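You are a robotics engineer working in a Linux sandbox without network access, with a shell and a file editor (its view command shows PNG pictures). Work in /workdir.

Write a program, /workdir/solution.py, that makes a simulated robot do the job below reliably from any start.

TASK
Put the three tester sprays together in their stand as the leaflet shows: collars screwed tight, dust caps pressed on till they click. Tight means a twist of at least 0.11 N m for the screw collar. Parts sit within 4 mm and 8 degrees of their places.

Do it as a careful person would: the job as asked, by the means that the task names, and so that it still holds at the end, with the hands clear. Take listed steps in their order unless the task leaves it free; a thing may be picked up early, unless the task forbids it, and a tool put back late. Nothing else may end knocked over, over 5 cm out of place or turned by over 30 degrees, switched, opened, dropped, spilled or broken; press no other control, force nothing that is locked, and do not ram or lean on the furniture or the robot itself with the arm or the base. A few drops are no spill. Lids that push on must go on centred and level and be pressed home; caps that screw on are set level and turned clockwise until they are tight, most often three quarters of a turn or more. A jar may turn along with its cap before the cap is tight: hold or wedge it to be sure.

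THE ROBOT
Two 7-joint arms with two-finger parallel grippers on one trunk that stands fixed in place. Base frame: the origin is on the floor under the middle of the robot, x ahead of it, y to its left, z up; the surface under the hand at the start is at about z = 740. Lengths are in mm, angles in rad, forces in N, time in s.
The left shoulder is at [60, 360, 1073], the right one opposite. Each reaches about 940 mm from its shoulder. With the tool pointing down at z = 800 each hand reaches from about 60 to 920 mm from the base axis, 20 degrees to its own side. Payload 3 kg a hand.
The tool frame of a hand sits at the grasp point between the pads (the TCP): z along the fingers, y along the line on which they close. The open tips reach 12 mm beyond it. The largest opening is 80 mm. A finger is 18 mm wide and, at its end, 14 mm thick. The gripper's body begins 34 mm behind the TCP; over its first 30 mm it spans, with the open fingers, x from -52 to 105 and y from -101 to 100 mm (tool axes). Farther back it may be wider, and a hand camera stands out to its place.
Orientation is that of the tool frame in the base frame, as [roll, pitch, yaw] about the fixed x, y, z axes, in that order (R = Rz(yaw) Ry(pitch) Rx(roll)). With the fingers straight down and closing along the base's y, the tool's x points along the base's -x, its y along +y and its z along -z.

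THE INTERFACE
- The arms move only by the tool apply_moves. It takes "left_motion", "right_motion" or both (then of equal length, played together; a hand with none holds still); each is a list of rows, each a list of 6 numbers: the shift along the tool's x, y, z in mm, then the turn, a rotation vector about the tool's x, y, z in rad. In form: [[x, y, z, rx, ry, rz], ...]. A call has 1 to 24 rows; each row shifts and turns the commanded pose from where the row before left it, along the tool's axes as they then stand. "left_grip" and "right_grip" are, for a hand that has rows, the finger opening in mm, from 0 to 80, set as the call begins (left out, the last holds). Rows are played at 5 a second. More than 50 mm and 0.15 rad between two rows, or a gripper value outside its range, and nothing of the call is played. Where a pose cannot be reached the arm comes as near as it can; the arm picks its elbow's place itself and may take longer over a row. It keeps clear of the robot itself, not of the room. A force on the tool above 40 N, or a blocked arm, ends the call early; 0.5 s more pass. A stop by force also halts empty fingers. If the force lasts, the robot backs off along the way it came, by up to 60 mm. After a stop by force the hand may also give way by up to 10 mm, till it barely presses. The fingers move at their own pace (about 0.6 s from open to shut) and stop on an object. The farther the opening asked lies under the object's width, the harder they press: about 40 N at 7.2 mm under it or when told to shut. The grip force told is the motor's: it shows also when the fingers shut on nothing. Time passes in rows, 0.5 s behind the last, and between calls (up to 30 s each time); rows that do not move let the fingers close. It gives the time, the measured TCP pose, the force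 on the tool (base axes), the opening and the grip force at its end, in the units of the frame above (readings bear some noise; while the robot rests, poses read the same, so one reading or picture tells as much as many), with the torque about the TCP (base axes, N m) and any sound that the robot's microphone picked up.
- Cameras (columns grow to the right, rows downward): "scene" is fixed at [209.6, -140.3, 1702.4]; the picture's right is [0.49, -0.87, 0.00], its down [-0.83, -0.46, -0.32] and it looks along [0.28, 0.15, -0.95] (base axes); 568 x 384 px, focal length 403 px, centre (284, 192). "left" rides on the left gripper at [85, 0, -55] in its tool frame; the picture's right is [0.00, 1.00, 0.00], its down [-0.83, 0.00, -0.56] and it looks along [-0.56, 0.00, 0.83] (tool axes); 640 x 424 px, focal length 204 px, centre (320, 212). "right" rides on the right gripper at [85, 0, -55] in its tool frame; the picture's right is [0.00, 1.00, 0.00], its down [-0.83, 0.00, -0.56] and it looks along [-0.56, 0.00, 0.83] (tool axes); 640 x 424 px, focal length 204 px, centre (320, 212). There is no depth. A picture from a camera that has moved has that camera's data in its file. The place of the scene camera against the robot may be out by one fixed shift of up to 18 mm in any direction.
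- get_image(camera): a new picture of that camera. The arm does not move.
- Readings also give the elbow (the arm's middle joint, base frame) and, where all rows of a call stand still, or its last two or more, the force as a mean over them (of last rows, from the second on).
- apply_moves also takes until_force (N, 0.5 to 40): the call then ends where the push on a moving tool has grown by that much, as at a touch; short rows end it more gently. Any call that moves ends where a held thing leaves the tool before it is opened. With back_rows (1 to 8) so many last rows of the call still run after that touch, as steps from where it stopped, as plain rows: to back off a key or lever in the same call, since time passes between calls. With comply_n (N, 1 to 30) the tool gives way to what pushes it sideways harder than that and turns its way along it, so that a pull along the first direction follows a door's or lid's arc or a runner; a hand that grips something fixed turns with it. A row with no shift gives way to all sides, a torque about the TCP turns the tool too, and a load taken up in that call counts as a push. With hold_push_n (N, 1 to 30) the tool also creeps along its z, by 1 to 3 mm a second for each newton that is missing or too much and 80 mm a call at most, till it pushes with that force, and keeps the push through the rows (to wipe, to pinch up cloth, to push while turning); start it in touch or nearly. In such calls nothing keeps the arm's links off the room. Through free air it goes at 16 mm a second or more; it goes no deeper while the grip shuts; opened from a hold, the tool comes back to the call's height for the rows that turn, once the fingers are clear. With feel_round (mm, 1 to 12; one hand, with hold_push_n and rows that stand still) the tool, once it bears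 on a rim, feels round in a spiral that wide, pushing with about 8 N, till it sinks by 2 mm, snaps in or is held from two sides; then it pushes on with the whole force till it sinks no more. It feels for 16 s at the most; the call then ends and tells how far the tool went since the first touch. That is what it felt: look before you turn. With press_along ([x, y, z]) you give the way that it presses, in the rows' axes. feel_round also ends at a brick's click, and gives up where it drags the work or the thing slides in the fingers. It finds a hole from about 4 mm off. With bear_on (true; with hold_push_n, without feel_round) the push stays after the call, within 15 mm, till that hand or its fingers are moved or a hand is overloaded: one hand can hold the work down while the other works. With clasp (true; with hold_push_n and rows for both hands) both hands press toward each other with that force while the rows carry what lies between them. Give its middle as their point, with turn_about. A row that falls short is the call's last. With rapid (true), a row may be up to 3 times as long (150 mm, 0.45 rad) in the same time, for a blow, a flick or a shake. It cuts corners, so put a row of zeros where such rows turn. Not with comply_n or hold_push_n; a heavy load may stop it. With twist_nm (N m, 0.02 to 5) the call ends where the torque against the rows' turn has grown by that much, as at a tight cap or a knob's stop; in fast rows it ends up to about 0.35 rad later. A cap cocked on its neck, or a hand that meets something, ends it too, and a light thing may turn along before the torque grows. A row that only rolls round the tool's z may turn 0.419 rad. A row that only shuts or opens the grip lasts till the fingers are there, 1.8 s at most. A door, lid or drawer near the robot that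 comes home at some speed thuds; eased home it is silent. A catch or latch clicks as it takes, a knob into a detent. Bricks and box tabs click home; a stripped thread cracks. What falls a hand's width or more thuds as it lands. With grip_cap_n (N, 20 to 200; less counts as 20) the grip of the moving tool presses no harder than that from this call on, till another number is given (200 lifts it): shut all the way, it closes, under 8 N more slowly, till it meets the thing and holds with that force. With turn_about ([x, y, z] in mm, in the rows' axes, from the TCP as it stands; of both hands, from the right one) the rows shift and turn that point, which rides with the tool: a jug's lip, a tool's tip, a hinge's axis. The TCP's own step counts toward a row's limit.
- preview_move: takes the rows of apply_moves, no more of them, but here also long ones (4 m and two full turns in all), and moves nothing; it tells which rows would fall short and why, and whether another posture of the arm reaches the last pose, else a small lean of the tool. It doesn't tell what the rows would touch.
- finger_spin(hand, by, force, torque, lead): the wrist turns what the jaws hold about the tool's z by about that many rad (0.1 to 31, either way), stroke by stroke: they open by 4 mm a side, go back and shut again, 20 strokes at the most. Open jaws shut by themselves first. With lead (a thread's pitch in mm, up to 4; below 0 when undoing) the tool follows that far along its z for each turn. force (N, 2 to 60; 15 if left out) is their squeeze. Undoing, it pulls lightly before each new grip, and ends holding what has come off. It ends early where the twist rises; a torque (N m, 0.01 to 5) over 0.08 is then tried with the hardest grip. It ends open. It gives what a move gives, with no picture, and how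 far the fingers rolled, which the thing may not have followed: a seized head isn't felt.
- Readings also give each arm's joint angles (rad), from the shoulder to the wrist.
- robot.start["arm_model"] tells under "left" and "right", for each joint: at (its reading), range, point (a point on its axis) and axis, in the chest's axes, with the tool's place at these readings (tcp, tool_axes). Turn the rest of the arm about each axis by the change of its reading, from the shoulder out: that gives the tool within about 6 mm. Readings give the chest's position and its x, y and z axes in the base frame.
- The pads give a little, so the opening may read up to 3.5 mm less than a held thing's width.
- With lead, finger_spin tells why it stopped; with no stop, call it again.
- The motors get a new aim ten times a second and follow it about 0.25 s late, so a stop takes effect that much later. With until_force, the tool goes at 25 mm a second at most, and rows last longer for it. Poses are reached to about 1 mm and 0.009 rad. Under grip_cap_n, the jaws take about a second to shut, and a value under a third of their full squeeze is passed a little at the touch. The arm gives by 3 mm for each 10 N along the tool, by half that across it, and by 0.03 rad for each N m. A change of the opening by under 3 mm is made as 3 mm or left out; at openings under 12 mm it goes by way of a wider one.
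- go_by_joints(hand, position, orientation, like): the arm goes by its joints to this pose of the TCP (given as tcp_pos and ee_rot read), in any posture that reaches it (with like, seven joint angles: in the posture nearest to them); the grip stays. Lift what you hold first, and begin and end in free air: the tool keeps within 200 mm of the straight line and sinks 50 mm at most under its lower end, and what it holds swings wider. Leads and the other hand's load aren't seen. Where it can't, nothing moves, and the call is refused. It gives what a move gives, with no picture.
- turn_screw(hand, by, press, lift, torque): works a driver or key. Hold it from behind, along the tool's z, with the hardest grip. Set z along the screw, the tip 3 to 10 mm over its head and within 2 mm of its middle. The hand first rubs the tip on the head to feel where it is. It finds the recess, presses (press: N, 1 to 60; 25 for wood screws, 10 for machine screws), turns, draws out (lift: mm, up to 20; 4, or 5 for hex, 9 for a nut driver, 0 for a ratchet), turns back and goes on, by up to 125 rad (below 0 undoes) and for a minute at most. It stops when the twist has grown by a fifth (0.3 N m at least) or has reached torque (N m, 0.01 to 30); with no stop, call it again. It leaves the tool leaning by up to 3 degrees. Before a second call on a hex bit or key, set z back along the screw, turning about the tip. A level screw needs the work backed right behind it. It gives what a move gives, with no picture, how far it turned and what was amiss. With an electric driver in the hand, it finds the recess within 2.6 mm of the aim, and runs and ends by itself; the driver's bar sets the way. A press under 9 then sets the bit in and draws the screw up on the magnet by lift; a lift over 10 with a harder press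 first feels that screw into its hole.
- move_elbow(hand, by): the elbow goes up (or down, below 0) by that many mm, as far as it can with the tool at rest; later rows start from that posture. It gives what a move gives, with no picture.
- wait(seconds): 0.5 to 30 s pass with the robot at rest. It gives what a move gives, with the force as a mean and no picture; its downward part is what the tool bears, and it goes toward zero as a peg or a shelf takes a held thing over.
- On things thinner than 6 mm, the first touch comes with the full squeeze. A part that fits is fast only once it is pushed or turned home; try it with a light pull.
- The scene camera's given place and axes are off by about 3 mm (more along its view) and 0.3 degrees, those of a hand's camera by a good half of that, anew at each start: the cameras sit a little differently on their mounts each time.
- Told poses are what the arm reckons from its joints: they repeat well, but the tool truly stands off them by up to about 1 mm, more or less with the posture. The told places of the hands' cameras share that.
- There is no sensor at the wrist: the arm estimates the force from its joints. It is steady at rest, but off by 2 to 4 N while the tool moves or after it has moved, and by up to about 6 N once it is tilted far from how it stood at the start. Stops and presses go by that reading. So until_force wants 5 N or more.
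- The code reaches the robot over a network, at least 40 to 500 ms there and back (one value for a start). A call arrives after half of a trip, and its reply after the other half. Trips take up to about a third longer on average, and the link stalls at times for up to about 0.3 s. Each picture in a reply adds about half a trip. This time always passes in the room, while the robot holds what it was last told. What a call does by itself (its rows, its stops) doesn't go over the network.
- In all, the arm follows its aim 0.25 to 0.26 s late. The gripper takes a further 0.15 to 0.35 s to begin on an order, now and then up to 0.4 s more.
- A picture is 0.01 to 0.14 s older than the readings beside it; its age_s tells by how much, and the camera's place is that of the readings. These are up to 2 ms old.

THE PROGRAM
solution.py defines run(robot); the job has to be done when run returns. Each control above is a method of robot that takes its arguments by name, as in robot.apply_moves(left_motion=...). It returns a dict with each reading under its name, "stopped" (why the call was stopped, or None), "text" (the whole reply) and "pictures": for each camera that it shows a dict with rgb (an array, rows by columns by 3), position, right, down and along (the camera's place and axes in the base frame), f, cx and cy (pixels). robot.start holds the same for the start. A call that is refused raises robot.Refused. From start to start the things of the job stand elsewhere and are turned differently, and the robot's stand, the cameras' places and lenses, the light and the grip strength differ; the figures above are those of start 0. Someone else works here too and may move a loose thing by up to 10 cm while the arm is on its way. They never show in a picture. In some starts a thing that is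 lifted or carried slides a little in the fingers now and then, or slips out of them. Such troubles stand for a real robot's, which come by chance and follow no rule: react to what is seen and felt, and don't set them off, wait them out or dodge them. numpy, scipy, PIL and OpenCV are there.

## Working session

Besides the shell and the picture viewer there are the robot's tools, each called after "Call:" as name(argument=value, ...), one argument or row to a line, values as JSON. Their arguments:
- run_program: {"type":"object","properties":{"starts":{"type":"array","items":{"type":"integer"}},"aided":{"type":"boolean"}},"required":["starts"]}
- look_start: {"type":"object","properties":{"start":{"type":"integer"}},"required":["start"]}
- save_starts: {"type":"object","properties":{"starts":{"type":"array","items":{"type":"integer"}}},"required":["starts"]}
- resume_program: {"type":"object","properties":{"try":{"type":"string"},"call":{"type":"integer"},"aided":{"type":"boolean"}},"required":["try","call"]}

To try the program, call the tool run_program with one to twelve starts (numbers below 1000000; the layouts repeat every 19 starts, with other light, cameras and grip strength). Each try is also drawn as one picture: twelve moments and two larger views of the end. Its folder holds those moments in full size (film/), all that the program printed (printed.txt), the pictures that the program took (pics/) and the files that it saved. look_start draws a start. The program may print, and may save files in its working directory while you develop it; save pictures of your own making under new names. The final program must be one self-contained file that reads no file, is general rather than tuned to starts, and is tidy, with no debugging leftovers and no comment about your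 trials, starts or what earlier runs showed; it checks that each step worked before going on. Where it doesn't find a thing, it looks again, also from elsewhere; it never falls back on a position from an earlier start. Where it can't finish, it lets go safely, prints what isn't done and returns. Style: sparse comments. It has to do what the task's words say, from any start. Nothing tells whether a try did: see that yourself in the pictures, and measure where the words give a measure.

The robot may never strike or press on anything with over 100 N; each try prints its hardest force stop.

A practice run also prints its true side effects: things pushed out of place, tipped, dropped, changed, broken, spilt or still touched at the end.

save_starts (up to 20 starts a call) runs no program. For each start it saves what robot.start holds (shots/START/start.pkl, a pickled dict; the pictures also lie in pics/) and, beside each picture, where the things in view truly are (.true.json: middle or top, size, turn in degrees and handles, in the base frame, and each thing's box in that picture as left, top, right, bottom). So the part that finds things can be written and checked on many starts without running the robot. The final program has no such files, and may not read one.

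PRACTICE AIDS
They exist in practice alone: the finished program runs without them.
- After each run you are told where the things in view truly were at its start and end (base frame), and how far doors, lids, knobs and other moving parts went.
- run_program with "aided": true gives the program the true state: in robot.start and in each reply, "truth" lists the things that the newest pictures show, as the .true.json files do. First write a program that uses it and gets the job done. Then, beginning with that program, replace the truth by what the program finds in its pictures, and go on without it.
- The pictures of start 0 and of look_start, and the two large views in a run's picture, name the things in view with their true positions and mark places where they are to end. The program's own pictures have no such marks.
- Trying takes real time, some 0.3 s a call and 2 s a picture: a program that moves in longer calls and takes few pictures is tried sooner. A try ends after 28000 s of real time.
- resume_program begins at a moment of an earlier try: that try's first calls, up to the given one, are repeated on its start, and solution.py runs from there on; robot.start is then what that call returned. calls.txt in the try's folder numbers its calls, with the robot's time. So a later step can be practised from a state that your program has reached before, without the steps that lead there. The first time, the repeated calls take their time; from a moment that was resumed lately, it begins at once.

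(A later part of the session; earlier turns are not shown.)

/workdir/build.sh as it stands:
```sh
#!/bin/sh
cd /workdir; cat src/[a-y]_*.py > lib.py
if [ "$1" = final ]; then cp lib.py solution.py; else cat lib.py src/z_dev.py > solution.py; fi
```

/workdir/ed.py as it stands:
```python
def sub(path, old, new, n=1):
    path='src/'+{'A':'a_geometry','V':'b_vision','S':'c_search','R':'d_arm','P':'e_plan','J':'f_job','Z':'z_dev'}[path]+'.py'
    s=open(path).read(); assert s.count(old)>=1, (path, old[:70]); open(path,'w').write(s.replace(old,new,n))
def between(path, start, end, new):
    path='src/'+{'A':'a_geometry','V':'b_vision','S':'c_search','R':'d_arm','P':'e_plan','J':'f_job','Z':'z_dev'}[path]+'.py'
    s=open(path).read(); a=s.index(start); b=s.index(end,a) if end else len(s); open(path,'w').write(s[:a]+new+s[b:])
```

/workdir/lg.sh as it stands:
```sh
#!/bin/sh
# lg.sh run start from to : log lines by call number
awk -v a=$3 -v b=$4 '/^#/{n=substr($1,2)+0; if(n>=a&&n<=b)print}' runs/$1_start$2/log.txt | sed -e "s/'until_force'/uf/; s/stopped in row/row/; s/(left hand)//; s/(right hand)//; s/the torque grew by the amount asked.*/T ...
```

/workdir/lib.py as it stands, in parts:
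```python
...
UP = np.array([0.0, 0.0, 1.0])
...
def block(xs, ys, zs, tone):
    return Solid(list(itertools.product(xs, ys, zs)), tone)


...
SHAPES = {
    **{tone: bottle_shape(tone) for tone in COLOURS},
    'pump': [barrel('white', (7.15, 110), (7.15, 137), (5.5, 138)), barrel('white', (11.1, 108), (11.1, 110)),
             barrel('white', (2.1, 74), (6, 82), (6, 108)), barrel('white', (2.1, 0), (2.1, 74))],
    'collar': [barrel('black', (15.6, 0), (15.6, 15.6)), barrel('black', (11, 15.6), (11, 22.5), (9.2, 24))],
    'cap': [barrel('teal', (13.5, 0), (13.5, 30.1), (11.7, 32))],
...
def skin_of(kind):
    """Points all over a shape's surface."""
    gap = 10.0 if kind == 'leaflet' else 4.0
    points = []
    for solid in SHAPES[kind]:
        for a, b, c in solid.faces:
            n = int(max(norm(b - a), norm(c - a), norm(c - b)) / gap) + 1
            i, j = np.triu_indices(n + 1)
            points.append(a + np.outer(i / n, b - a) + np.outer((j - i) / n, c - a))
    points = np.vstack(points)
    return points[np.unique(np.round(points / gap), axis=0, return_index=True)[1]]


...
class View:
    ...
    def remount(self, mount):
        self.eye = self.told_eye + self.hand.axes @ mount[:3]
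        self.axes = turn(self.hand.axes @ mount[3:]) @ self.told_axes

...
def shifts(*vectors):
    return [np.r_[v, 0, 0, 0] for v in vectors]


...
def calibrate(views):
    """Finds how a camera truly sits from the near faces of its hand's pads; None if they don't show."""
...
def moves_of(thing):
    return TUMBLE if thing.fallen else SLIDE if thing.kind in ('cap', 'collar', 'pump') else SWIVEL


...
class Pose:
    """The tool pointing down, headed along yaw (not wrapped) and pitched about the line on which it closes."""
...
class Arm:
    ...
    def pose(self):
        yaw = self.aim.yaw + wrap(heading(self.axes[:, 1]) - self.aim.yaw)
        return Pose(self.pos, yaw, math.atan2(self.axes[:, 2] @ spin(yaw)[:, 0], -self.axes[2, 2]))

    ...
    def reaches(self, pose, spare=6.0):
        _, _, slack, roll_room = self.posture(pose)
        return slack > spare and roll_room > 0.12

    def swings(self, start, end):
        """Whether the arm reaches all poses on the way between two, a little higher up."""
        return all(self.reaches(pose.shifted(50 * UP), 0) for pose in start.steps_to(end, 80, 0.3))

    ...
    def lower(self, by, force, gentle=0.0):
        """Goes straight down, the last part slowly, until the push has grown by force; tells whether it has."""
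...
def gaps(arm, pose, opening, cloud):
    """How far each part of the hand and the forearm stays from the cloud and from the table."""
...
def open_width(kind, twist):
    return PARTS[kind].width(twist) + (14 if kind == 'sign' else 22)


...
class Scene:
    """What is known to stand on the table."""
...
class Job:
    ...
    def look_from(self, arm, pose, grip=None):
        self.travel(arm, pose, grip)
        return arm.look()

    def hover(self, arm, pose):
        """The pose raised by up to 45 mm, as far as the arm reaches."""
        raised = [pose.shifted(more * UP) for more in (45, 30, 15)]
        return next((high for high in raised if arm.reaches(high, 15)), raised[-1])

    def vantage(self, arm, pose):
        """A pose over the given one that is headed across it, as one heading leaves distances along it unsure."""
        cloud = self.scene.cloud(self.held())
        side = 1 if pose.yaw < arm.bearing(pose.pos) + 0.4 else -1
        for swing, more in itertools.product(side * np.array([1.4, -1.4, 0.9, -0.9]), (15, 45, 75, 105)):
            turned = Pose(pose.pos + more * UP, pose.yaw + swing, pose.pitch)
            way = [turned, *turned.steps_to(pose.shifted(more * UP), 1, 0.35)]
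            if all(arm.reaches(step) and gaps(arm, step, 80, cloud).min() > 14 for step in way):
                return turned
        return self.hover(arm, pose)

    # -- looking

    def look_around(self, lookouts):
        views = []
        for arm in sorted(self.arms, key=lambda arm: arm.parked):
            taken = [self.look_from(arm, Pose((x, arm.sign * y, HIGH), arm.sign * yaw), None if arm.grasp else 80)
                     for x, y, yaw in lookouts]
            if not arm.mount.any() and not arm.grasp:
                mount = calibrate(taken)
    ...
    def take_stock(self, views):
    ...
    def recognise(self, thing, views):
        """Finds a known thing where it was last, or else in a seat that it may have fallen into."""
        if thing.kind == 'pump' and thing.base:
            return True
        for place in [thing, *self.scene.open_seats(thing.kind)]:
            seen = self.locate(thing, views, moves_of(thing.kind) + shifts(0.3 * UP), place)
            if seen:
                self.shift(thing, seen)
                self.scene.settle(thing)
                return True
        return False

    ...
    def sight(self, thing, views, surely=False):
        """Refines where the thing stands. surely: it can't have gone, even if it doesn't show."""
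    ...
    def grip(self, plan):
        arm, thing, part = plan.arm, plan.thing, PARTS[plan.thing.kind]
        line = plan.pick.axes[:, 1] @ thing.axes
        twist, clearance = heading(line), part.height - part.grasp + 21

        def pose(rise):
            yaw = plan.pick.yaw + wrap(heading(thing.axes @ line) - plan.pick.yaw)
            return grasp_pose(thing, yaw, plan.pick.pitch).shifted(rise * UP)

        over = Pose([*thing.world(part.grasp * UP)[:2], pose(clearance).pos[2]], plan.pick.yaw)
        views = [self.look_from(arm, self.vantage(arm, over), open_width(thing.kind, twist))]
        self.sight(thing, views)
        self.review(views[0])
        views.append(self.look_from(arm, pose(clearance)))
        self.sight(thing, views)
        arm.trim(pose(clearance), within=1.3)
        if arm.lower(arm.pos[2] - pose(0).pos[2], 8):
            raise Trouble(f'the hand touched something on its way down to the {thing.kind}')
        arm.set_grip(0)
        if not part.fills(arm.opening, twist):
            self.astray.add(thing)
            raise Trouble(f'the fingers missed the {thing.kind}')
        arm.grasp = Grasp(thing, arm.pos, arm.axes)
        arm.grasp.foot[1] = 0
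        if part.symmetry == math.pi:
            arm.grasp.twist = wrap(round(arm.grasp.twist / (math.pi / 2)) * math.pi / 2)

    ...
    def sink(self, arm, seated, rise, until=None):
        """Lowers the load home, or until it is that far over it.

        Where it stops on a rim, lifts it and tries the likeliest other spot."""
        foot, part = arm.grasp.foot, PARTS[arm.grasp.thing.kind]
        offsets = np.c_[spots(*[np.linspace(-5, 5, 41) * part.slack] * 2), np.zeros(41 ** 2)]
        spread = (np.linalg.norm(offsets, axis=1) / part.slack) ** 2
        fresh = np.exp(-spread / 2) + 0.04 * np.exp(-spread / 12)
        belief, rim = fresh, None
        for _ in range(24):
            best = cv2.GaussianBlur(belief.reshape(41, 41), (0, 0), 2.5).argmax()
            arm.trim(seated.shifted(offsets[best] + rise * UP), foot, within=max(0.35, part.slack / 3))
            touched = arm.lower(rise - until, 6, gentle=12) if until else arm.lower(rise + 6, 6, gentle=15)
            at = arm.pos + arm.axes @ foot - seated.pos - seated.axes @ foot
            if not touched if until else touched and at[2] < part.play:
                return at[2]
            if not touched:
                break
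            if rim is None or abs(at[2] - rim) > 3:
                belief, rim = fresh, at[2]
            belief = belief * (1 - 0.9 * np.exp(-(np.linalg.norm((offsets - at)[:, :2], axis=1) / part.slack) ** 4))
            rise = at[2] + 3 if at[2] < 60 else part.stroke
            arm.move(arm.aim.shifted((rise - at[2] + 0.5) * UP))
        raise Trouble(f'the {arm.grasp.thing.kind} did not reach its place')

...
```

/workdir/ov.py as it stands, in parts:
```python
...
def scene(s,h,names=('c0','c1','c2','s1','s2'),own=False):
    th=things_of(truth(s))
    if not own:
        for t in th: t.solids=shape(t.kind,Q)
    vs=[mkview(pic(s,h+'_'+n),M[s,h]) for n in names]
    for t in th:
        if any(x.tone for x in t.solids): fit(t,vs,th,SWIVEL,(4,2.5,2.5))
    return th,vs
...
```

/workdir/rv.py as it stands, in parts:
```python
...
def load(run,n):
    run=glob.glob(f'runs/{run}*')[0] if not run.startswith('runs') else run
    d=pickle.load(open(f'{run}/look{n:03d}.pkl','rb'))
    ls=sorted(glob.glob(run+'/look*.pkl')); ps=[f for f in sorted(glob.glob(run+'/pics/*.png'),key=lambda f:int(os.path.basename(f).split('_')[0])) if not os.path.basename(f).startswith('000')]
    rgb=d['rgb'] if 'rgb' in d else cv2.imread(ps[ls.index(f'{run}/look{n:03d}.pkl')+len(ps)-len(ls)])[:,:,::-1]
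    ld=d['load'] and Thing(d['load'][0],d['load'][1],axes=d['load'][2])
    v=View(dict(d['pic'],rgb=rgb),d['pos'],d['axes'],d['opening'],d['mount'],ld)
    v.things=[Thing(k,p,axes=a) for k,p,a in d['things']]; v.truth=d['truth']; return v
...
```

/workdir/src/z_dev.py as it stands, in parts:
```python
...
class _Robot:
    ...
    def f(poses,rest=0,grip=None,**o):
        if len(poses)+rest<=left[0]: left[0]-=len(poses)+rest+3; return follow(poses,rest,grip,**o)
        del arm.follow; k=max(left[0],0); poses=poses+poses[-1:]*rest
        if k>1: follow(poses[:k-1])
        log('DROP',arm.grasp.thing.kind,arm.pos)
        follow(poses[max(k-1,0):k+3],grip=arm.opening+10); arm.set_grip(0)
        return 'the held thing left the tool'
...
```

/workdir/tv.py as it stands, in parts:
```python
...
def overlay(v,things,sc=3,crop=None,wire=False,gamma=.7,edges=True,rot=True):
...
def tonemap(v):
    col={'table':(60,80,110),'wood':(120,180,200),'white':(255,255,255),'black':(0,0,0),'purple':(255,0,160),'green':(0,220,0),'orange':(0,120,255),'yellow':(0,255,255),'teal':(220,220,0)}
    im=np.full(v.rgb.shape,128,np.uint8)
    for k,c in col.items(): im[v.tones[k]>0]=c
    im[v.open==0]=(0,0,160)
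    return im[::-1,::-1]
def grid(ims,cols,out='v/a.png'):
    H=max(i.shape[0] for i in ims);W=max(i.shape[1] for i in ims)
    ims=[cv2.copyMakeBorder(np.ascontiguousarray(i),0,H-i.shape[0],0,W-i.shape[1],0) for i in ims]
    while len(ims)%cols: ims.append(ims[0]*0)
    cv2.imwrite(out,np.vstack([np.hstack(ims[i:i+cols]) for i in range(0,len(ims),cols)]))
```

```bash
cd /workdir && ./lg.sh 021 21 69 77 210; echo; ./lg.sh 021 23 28 46 170; echo; ./lg.sh 021 24 28 40 170; for s in 26 28 30; do ./lg.sh 021 $s 14 16 200| head -3; done; grep -v "^#" runs/021_start29/log.txt | head; ./lg.sh 021 29 25 28 | head
```

```text
#69 143s     l 4 {'grip': 23.3} [678.6 -38.4 1019.1] yaw -2.576 F [-0.3 2.5 0.0] Mz -0.26 op 23.20 
#70 145s     l 1 {'grip': 0.0} [678.4 -38.5 1019.1] yaw -2.581 F [-0.6 1.9 0.0] Mz -0.26 op 0.00 
#70 145s TROUBLE in place the left arm was stopped: the held thing left the tool
#70 145s WITHDRAW  real 227
#72 148s     l 1 {'grip': 12.0} [678.7 -38.6 1019.3] yaw -2.582 F [-0.6 2.1 -0.4] Mz -0.16 op 11.90 
#73 149s PICK collar left cost 2 at [766. 173. 740.] yaw -100 pitch 0 to [671.   4. 863.] seat real 232
#74 153s     l 13 {'grip': 53.0} [765.9 172.8 890.9] yaw 2.300 F [0.0 -0.6 2.0] Mz -0.01 op 52.50 
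#75 153s   locate collar 1 True n 60 sh 0.87 0.88 d [0.8 0.5] 0.0 at [766.5 173.3 740.0] TRUE[0.5 0.7 0.0] dyaw -64.0
#76 157s     l 12 {} [767.6 173.4 817.3] yaw 1.394 F [0.6 1.2 3.2] Mz -0.24 op 52.50 row 11 : the force on the tool passed its limit at 40 N (the readings are from after the stop); the commanded pose is now the
#76 157s TROUBLE in pick the left arm was stopped: row 11 : the force on the tool passed its limit at 40 N (the readings are from after the stop); the commanded pose is now the measured one
#76 157s WITHDRAW  real 241

#29 66s     r 12 {uf: 6} [692.7 -95.9 837.9] yaw 2.874 F [-0.8 0.6 0.7] Mz 0.05 op 49.60 row 12 : TOUCH
#30 67s     r 1 {'grip': 59.0} [692.8 -95.9 837.9] yaw 2.874 F [-0.9 0.6 0.7] Mz 0.06 op 59.70 
#32 69s   locate green 1 True n 154 sh 0.92 0.92 d [-0.1 -0.4] 0.6 at [693.7 -96.5 750.0] TRUE[-0.7 1.5 0.0] dyaw 0.7
#32 69s PICK orange right cost 2 at [ 513. -241.  740.] yaw 77 pitch 0 to [ 673. -171.  750.] seat real 109
#33 73s     r 8 {'grip': 58.0} [513.6 -241.2 893.7] yaw 3.082 F [0.5 0.1 -0.3] Mz -0.02 op 59.70 
#34 73s   locate orange 1 True n 176 sh 0.91 0.91 d [-2.6 -0.4] -4.8 at [510.8 -241.2 740.0] TRUE[1.2 1.2 0.0] dyaw -1.1
#36 77s   locate orange 2 True n 315 sh 0.80 0.70 d [0.8 0.1] 0.4 at [511.6 -241.0 740.0] TRUE[0.4 1.0 0.0] dyaw -1.5
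#37 80s     r 10 {uf: 8} [510.5 -240.9 827.4] yaw -1.882 F [-0.4 1.5 -0.6] Mz -0.03 op 59.70 
#38 83s     r 1 {'grip': 0.0} [510.6 -241.3 827.7] yaw -1.882 F [-0.4 1.1 -0.5] Mz -0.09 op 35.70 
#39 84s PLACE orange real 129
#41 87s   inhand orange n 82 sh 0.62 dfoot [1.2 -0.0 0.4] dpitch 1.2 before TRUE[-0.2 -0.4 -0.3] d after TRUE[0.1 0.8 0.1] dyaw 0.2
#41 87s   locate stand 1 True n 398 sh 0.91 0.91 d [0.6 0.9] 0.1 at [682.1 -91.6 740.0] TRUE[-0.1 0.6 0.0] dyaw 0.3
#43 90s   inhand orange n 110 sh 0.63 dfoot [-1.0 -0.0 3.3] dpitch 1.7 before TRUE[-0.9 1.6 0.1] dya after TRUE[-1.2 0.7 3.4] dyaw 0.2
#43 90s   locate stand 2 True n 833 sh 0.92 0.93 d [0.1 -0.2] -0.0 at [682.1 -91.8 740.0] TRUE[-0.1 0.8 0.0] dyaw 0.3
#43 90s SINK  real 143
#46 97s     r 12 {uf: 6} [673.5 -171.4 837.5] yaw -1.836 F [-1.4 1.0 3.3] Mz 0.01 op 35.70 
#46 97s TROUBLE in sink the orange did not reach its place
#46 97s TROUBLE in place the orange did not reach its place
#46 97s Traceback (most recent call last):
#46 97s END real 156

#28 47s     l 12 {uf: 6} [566.6 -7.2 837.6] yaw 1.679 F [1.5 0.2 0.2] Mz -0.07 op 35.90 row 11 : TOUCH
#29 49s     l 1 {'grip': 45.0} [566.6 -7.2 837.5] yaw 1.670 F [1.3 0.4 0.6] Mz -0.06 op 44.90 
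#31 51s   locate green 1 True n 108 sh 0.62 0.63 d [-1.3 -0.1] -1.3 at [565.4 -7.2 750.0] TRUE[0.6 -0.8 0.0] dyaw 1.1
#31 51s PICK orange left cost 2 at [673.  60. 740.] yaw -90 pitch 0 to [574. -85. 750.] seat real 97
#32 54s     l 12 {'grip': 58.0} [672.9 60.5 894.2] yaw 2.962 F [0.4 0.8 0.1] Mz 0.16 op 57.70 
#33 54s   locate orange 1 True n 194 sh 1.00 1.00 d [-0.4 -0.4] -0.1 at [672.2 59.2 740.0] TRUE[0.8 -0.2 0.0] dyaw 0.4
#35 57s   locate orange 2 True n 340 sh 0.86 0.73 d [-0.1 -0.0] 0.1 at [672.1 59.2 740.0] TRUE[0.9 -0.2 0.0] dyaw 0.4
#36 60s     l 10 {uf: 8} [672.2 60.1 828.3] yaw 1.566 F [2.5 0.7 2.3] Mz 0.03 op 57.70 
#37 61s     l 1 {'grip': 0.0} [672.1 60.1 828.4] yaw 1.566 F [2.8 0.9 2.4] Mz 0.04 op 35.90 
#38 62s PLACE orange real 116
#40 65s TROUBLE in place the orange has left the hand
#40 65s Traceback (most recent call last):
#40 65s END real 124
#14 22s PICK green right cost 12 at [ 854. -109.  740.] yaw 44 pitch 20 to [680. 115. 750.] seat real 43
#16 38s     r 19 {'grip': 58.0} [832.2 -128.0 902.1] yaw -2.428 F [-0.9 -1.0 -0.3] Mz 0.03 op 58.10 
#16 38s TROUBLE in pick the right arm fell short
#14 22s PICK green right cost 11 at [824.  -0. 740.] yaw 27 pitch 20 to [712.   9. 750.] seat real 41
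#16 36s     r 20 {'grip': 72.0} [795.9 -31.3 903.6] yaw -2.722 F [0.0 -0.5 1.0] Mz 0.00 op 72.00 
#16 36s TROUBLE in pick the right arm fell short
#14 22s PICK green right cost 15 at [ 865. -131.  740.] yaw 63 pitch 20 to [777.  73. 750.] seat real 40
#16 36s     r 19 {'grip': 72.0} [839.1 -151.7 902.7] yaw -2.124 F [-0.7 0.4 -0.7] Mz 0.10 op 72.20 
#16 36s TROUBLE in pick the right arm fell short
#26 50s     r 8 {'grip': 80.0} [479.4 -20.3 1044.4] yaw 2.440 F [0.0 -1.3 -0.1] Mz -0.14 op 80.00 
```

```bash
cd /workdir && cat > /tmp/e4.py <<'E'
from ed import *
sub('J','moves_of(thing.kind) + shifts(0.3 * UP), place)','moves_of(place) + shifts(0.3 * UP), place)')
sub('A','''    points = []
    for solid in SHAPES[kind]:
''','''    points = []
    for solid in SHAPES[kind] + [block((-20, 20), (-78, 78), (8, 112), None)] * (kind == 'pump holder'):
''')
sub('A','''"""Points all over a shape's surface."""''','''"""Points all over a shape's surface; the pump holder is closed, as nothing gets under its top from above."""''')
sub('J','arm.lower(rise + 6, 6, gentle=15)','arm.lower(rise + 10, 6, gentle=19)')
between('J','''        for swing, more in itertools''','''    # -- looking''','''        for swing, more in itertools.product(side * np.array([1.4, -1.4, 0.9, -0.9]), range(15, 140, 30)):
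            turned = Pose(pose.pos + more * UP, pose.yaw + swing, pose.pitch * bool(arm.grasp))
            if arm.reaches(turned, 15) and gaps(arm, turned, 80, cloud).min() > 14 and arm.swings(turned, pose):
                return turned
        return self.hover(arm, pose)

''')
between('J','''        over = Pose([*thing.world''','''        self.sight(thing, views)''','''        views = [self.look_from(arm, self.vantage(arm, pose(clearance)), open_width(thing.kind, twist))]
''')
E
python3 /tmp/e4.py && ./build.sh && export OMP_NUM_THREADS=1 && cat > sv.py <<'E'
from rv import *
import time
def survey_views(run):
    ns=sorted(int(f[-7:-4]) for f in glob.glob(f'runs/{run}/look*.pkl'))[:6]
    vs=[load(f'runs/{run}',n) for n in ns]
    for g in (vs[:3],vs[3:]):
        m=calibrate(g)
        for v in g: v.remount(np.zeros(6) if m is None else m)
    return vs
if __name__=='__main__':
    vs=survey_views(sys.argv[1])
    j=Job.__new__(Job); j.arms=[]; j.scene=Scene([]); j.homes={}; j.doubted=set(); j.astray=set()
    print('missing',j.take_stock(vs))
    for t in j.scene.things: print(t.kind,t.pos.round(1),round(math.degrees(t.yaw)))
    grid([np.vstack([overlay(v,[],1)[:,:,:],tonemap(v)]) for v in (vs[1],vs[2],vs[4])],3)
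E
python3 sv.py 021_start29
```

```text
missing ['orange']
purple [728.4 -29.5 740. ] -2
green [ 709.9 -152.1  740. ] -80
pump holder [647.5 188.4 740. ] -89
pump [599.5 187.7 754. ] -89
pump [647.5 188.4 754. ] -89
pump [695.5 189.1 754. ] -89
stand [603.7 -30.  740. ] -91
sign [506.7  18.4 750. ] 88
sign holder [506.7  18.4 740. ] 88
leaflet [820. 550. 740.] -90
leaflet [795.  70. 740.] -94
cap [ 762.1 -208.6  740. ] 0
cap [ 501.7 -205.1  740. ] 0
cap [435.1 -42.7 740. ] 0
collar [493.5 221.9 740. ] 0
collar [ 433.2 -120.6  740. ] 0
collar [451.8 147.7 740. ] 0
```

View /workdir/v/a.png

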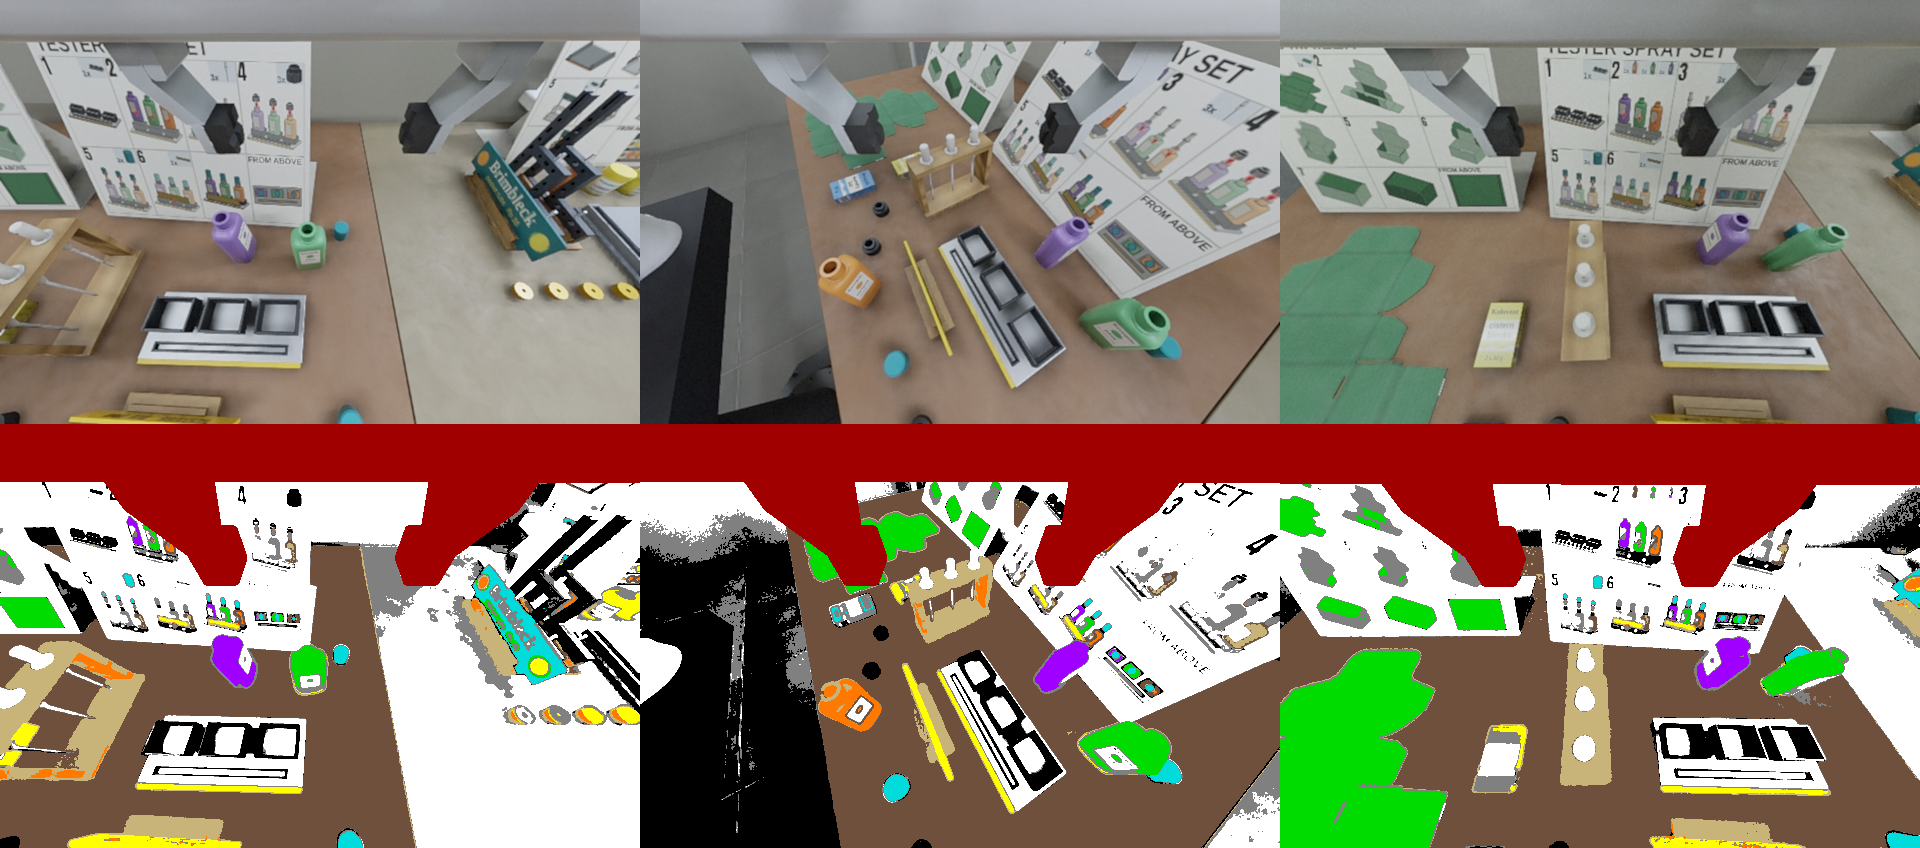

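```bash
cd /workdir && ls && wc -l src/*.py && cat build.sh && cat src/a_geometry.py
```

```text
ba.py
bak
base_explore.py
build.sh
cal.py
cs.py
data.py
det.py
ed.py
ex2.py
exp.py
exp_drop.py
exp_head.py
lay.py
layouts.txt
lg.sh
lib.py
log.txt
mk_worlds.py
mont.py
mounts.pkl
moved.py
o1
o2
ortho.py
ov.py
ov2.py
padmounts.pkl
pecks.py
pics
pl.py
pl2.py
pl3.py
r2.py
r3.py
r4.py
res.py
runs
rv.py
shots
show.py
slides.py
solution.py
src
st.py
start0
sv.py
t1.py
t2.py
t3.py
t4.py
top.py
tv.py
v
worlds.pkl
  174 src/a_geometry.py
  234 src/b_vision.py
  114 src/c_search.py
  197 src/d_arm.py
  324 src/e_plan.py
  555 src/f_job.py
  119 src/z_dev.py
 1717 total
#!/bin/sh
cd /workdir; cat src/[a-y]_*.py > lib.py
if [ "$1" = final ]; then cp lib.py solution.py; else cat lib.py src/z_dev.py > solution.py; fi
"""Puts three tester sprays together in their stand: bottles, pumps, collars, caps, then the sign."""
import collections
import functools
import itertools
import math
import re

import cv2
import numpy as np
from scipy.optimize import least_squares
from scipy.spatial import ConvexHull, cKDTree
from scipy.spatial.transform import Rotation

TABLE = 740.0
UP = np.array([0.0, 0.0, 1.0])


# ---------------------------------------------------------------- shapes

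def spin(yaw):
    c, s = math.cos(yaw), math.sin(yaw)
    return np.array([[c, -s, 0], [s, c, 0], [0, 0, 1.0]])


def turn(vector):
    return Rotation.from_rotvec(vector).as_matrix()


def wrap(angle, period=2 * math.pi):
    return (angle + period / 2) % period - period / 2


def heading(line):
    """The yaw of a hand that closes along the line."""
    return math.atan2(-line[0], line[1])


def norm(vector):
    return float(np.linalg.norm(vector))


class Solid:
    """A convex piece of one colour."""

    def __init__(self, points, tone):
        points = np.asarray(points, float)
        hull = ConvexHull(points)
        planes = np.unique(hull.equations.round(5), axis=0)
        self.points, self.faces, self.tone = points[hull.vertices], points[hull.simplices], tone
        self.normals, self.offsets = planes[:, :3], planes[:, 3]
        self.middle = self.points.mean(0)
        self.radius = np.linalg.norm(self.points - self.middle, axis=1).max()

    def cuts(self, eye, ends):
        rate = (ends - eye) @ self.normals.T + 1e-12
        share = -(self.normals @ eye + self.offsets) / rate
        enter = np.where(rate < 0, share, 0).max(1).clip(min=0)
        return enter < np.where(rate > 0, share, 1).min(1).clip(max=1)


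def block(xs, ys, zs, tone):
    return Solid(list(itertools.product(xs, ys, zs)), tone)


def ring(radius, z, half=(0, 0), count=24):
    """A circle, or with half a rounded rectangle."""
    angles = (np.arange(count) + 0.5) * 2 * math.pi / count
    around = np.c_[np.cos(angles), np.sin(angles)]
    return np.c_[radius * around + np.sign(around) * half, np.full(count, float(z))]


def barrel(tone, *rings):
    return Solid(np.vstack([ring(*r) for r in rings]), tone)


def trough(x, y, inner, wall, floor, top, flare):
    """Four walls, each with a lip that leans out by flare (sideways, up)."""
    solids = []
    for axis, side in itertools.product((0, 1), (-1, 1)):
        def section(out, z, thickness):
            corners = [(side * (inner[axis] / 2 + out + t), end * (inner[1 - axis] / 2 + wall), z)
                       for t in (0, thickness) for end in (-1, 1)]
            return [(x + c[axis], y + c[1 - axis], z) for c in corners]
        solids.append(Solid(section(0, floor, wall) + section(0, top, wall), 'black'))
        solids.append(Solid(section(0, top, wall) + section(flare[0], top + flare[1], flare[2]), 'black'))
    return solids


def bottle_shape(tone):
    half = (13.9, 6.8)
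    return [barrel(tone, (9.1, 0, half), (11, 3, half), (11, 91.6, half), (9, 97.8, half), (5, 100.6, half)),
            barrel(tone, (11.9, 100.6), (11.9, 118)), barrel('mouth', (8.3, 117.9), (8.3, 118))]


COLOURS = ('purple', 'green', 'orange')
POCKETS = [np.array([x, 12.6, 10.0]) for x in (-78, 0, 78)]
SLOT = np.array([0, -27.5, 10.0])
SEAT_HEIGHTS = {'pump': 10.0, 'collar': 113.0, 'cap': 124.0}
RACK = [np.array([0, y, 14.0]) for y in (-48, 0, 48)]
SHAPES = {
    **{tone: bottle_shape(tone) for tone in COLOURS},
    'pump': [barrel('white', (7.15, 110), (7.15, 137), (5.5, 138)), barrel('white', (11.1, 108), (11.1, 110)),
             barrel('white', (2.1, 74), (6, 82), (6, 108)), barrel('white', (2.1, 0), (2.1, 74))],
    'collar': [barrel('black', (15.6, 0), (15.6, 15.6)), barrel('black', (11, 15.6), (11, 22.5), (9.2, 24))],
    'cap': [barrel('teal', (13.5, 0), (13.5, 30.1), (11.7, 32))],
    'sign': [block((-90, 90), (-1.9, 1.9), (0, 34), 'yellow')],
    'stand': [block((-115, 115), (-47.5, 47.5), (0, 10), None),
              *[wall for x, y, _ in POCKETS for wall in trough(x, y, (51.5, 37.8), 4, 10, 32.1, (2.1, 1, 2.1))],
              *trough(*SLOT[:2], (181.1, 4.7), 4.2, 10, 13, (2.3, 3.2, 1.5))],
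    'pump holder': [block((-30, 30), (-80, 80), (0, 8), 'wood'), block((-20, 20), (-78, 78), (112, 122), 'wood'),
                    block((-20, 20), (-78, -68), (8, 112), 'wood'), block((-20, 20), (68, 78), (8, 112), 'wood')],
    'sign holder': [block((-60, 60), (-20, 20), (0, 10), None), block((-50, 50), (-8, 8), (10, 18), None)],
    'leaflet': [Solid([(x, y, z) for x in (-215, 215) for y, z in ((-6, 0), (120, 268), (193, 0))], None)],
}


class Thing:
    """A shape at a place; its origin is the middle of its foot. base: what it rides on; fast: screwed or pressed home."""

    def __init__(self, kind, pos, yaw=0.0, solids=None, axes=None):
        self.kind, self.pos = kind, np.array(pos, float)
        self.axes = spin(yaw) if axes is None else axes
        self.solids = solids or SHAPES[kind]
        self.base, self.index, self.fast = None, None, False

    @property
    def yaw(self):
        return math.atan2(self.axes[1, 0], self.axes[0, 0])

    @property
    def fallen(self):
        return self.axes[2, 2] < 0.99

    @property
    def seated(self):
        return self.base is not None and self.base.kind == 'stand'

    def world(self, points):
        return np.asarray(points, float) @ self.axes.T + self.pos

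    def local(self, points):
        return (np.asarray(points, float) - self.pos) @ self.axes

    def copy(self, pos=None, yaw=None):
        return Thing(self.kind, self.pos if pos is None else pos, solids=self.solids,
                     axes=self.axes if yaw is None else spin(yaw))

    def skin(self):
        return self.world(skin_of(self.kind))


@functools.lru_cache(None)
def skin_of(kind):
    """Points all over a shape's surface; the pump holder is closed, as nothing gets under its top from above."""
    gap = 10.0 if kind == 'leaflet' else 4.0
    points = []
    for solid in SHAPES[kind] + [block((-20, 20), (-78, 78), (8, 112), None)] * (kind == 'pump holder'):
        for a, b, c in solid.faces:
            n = int(max(norm(b - a), norm(c - a), norm(c - b)) / gap) + 1
            i, j = np.triu_indices(n + 1)
            points.append(a + np.outer(i / n, b - a) + np.outer((j - i) / n, c - a))
    points = np.vstack(points)
    return points[np.unique(np.round(points / gap), axis=0, return_index=True)[1]]


def hand_shape(opening):
    """What the hand's own camera sees of it, in tool axes."""
    solids = [block((-20, 20), (-104, 104), (-110, -34), None)]
    for side in (-1, 1):
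        def section(inner, outer, z):
            return [(x, side * (opening / 2 + y), z) for x in (-9.5, 9.5) for y in (inner, outer)]
        solids.append(Solid(section(0.8, 14.5, 10.5) + section(0.8, 14.5, -5), 'black'))
        solids.append(Solid(section(8, 15, -5) + section(12, 27, -22) + section(0, 27, -36), None))
    return solids
```

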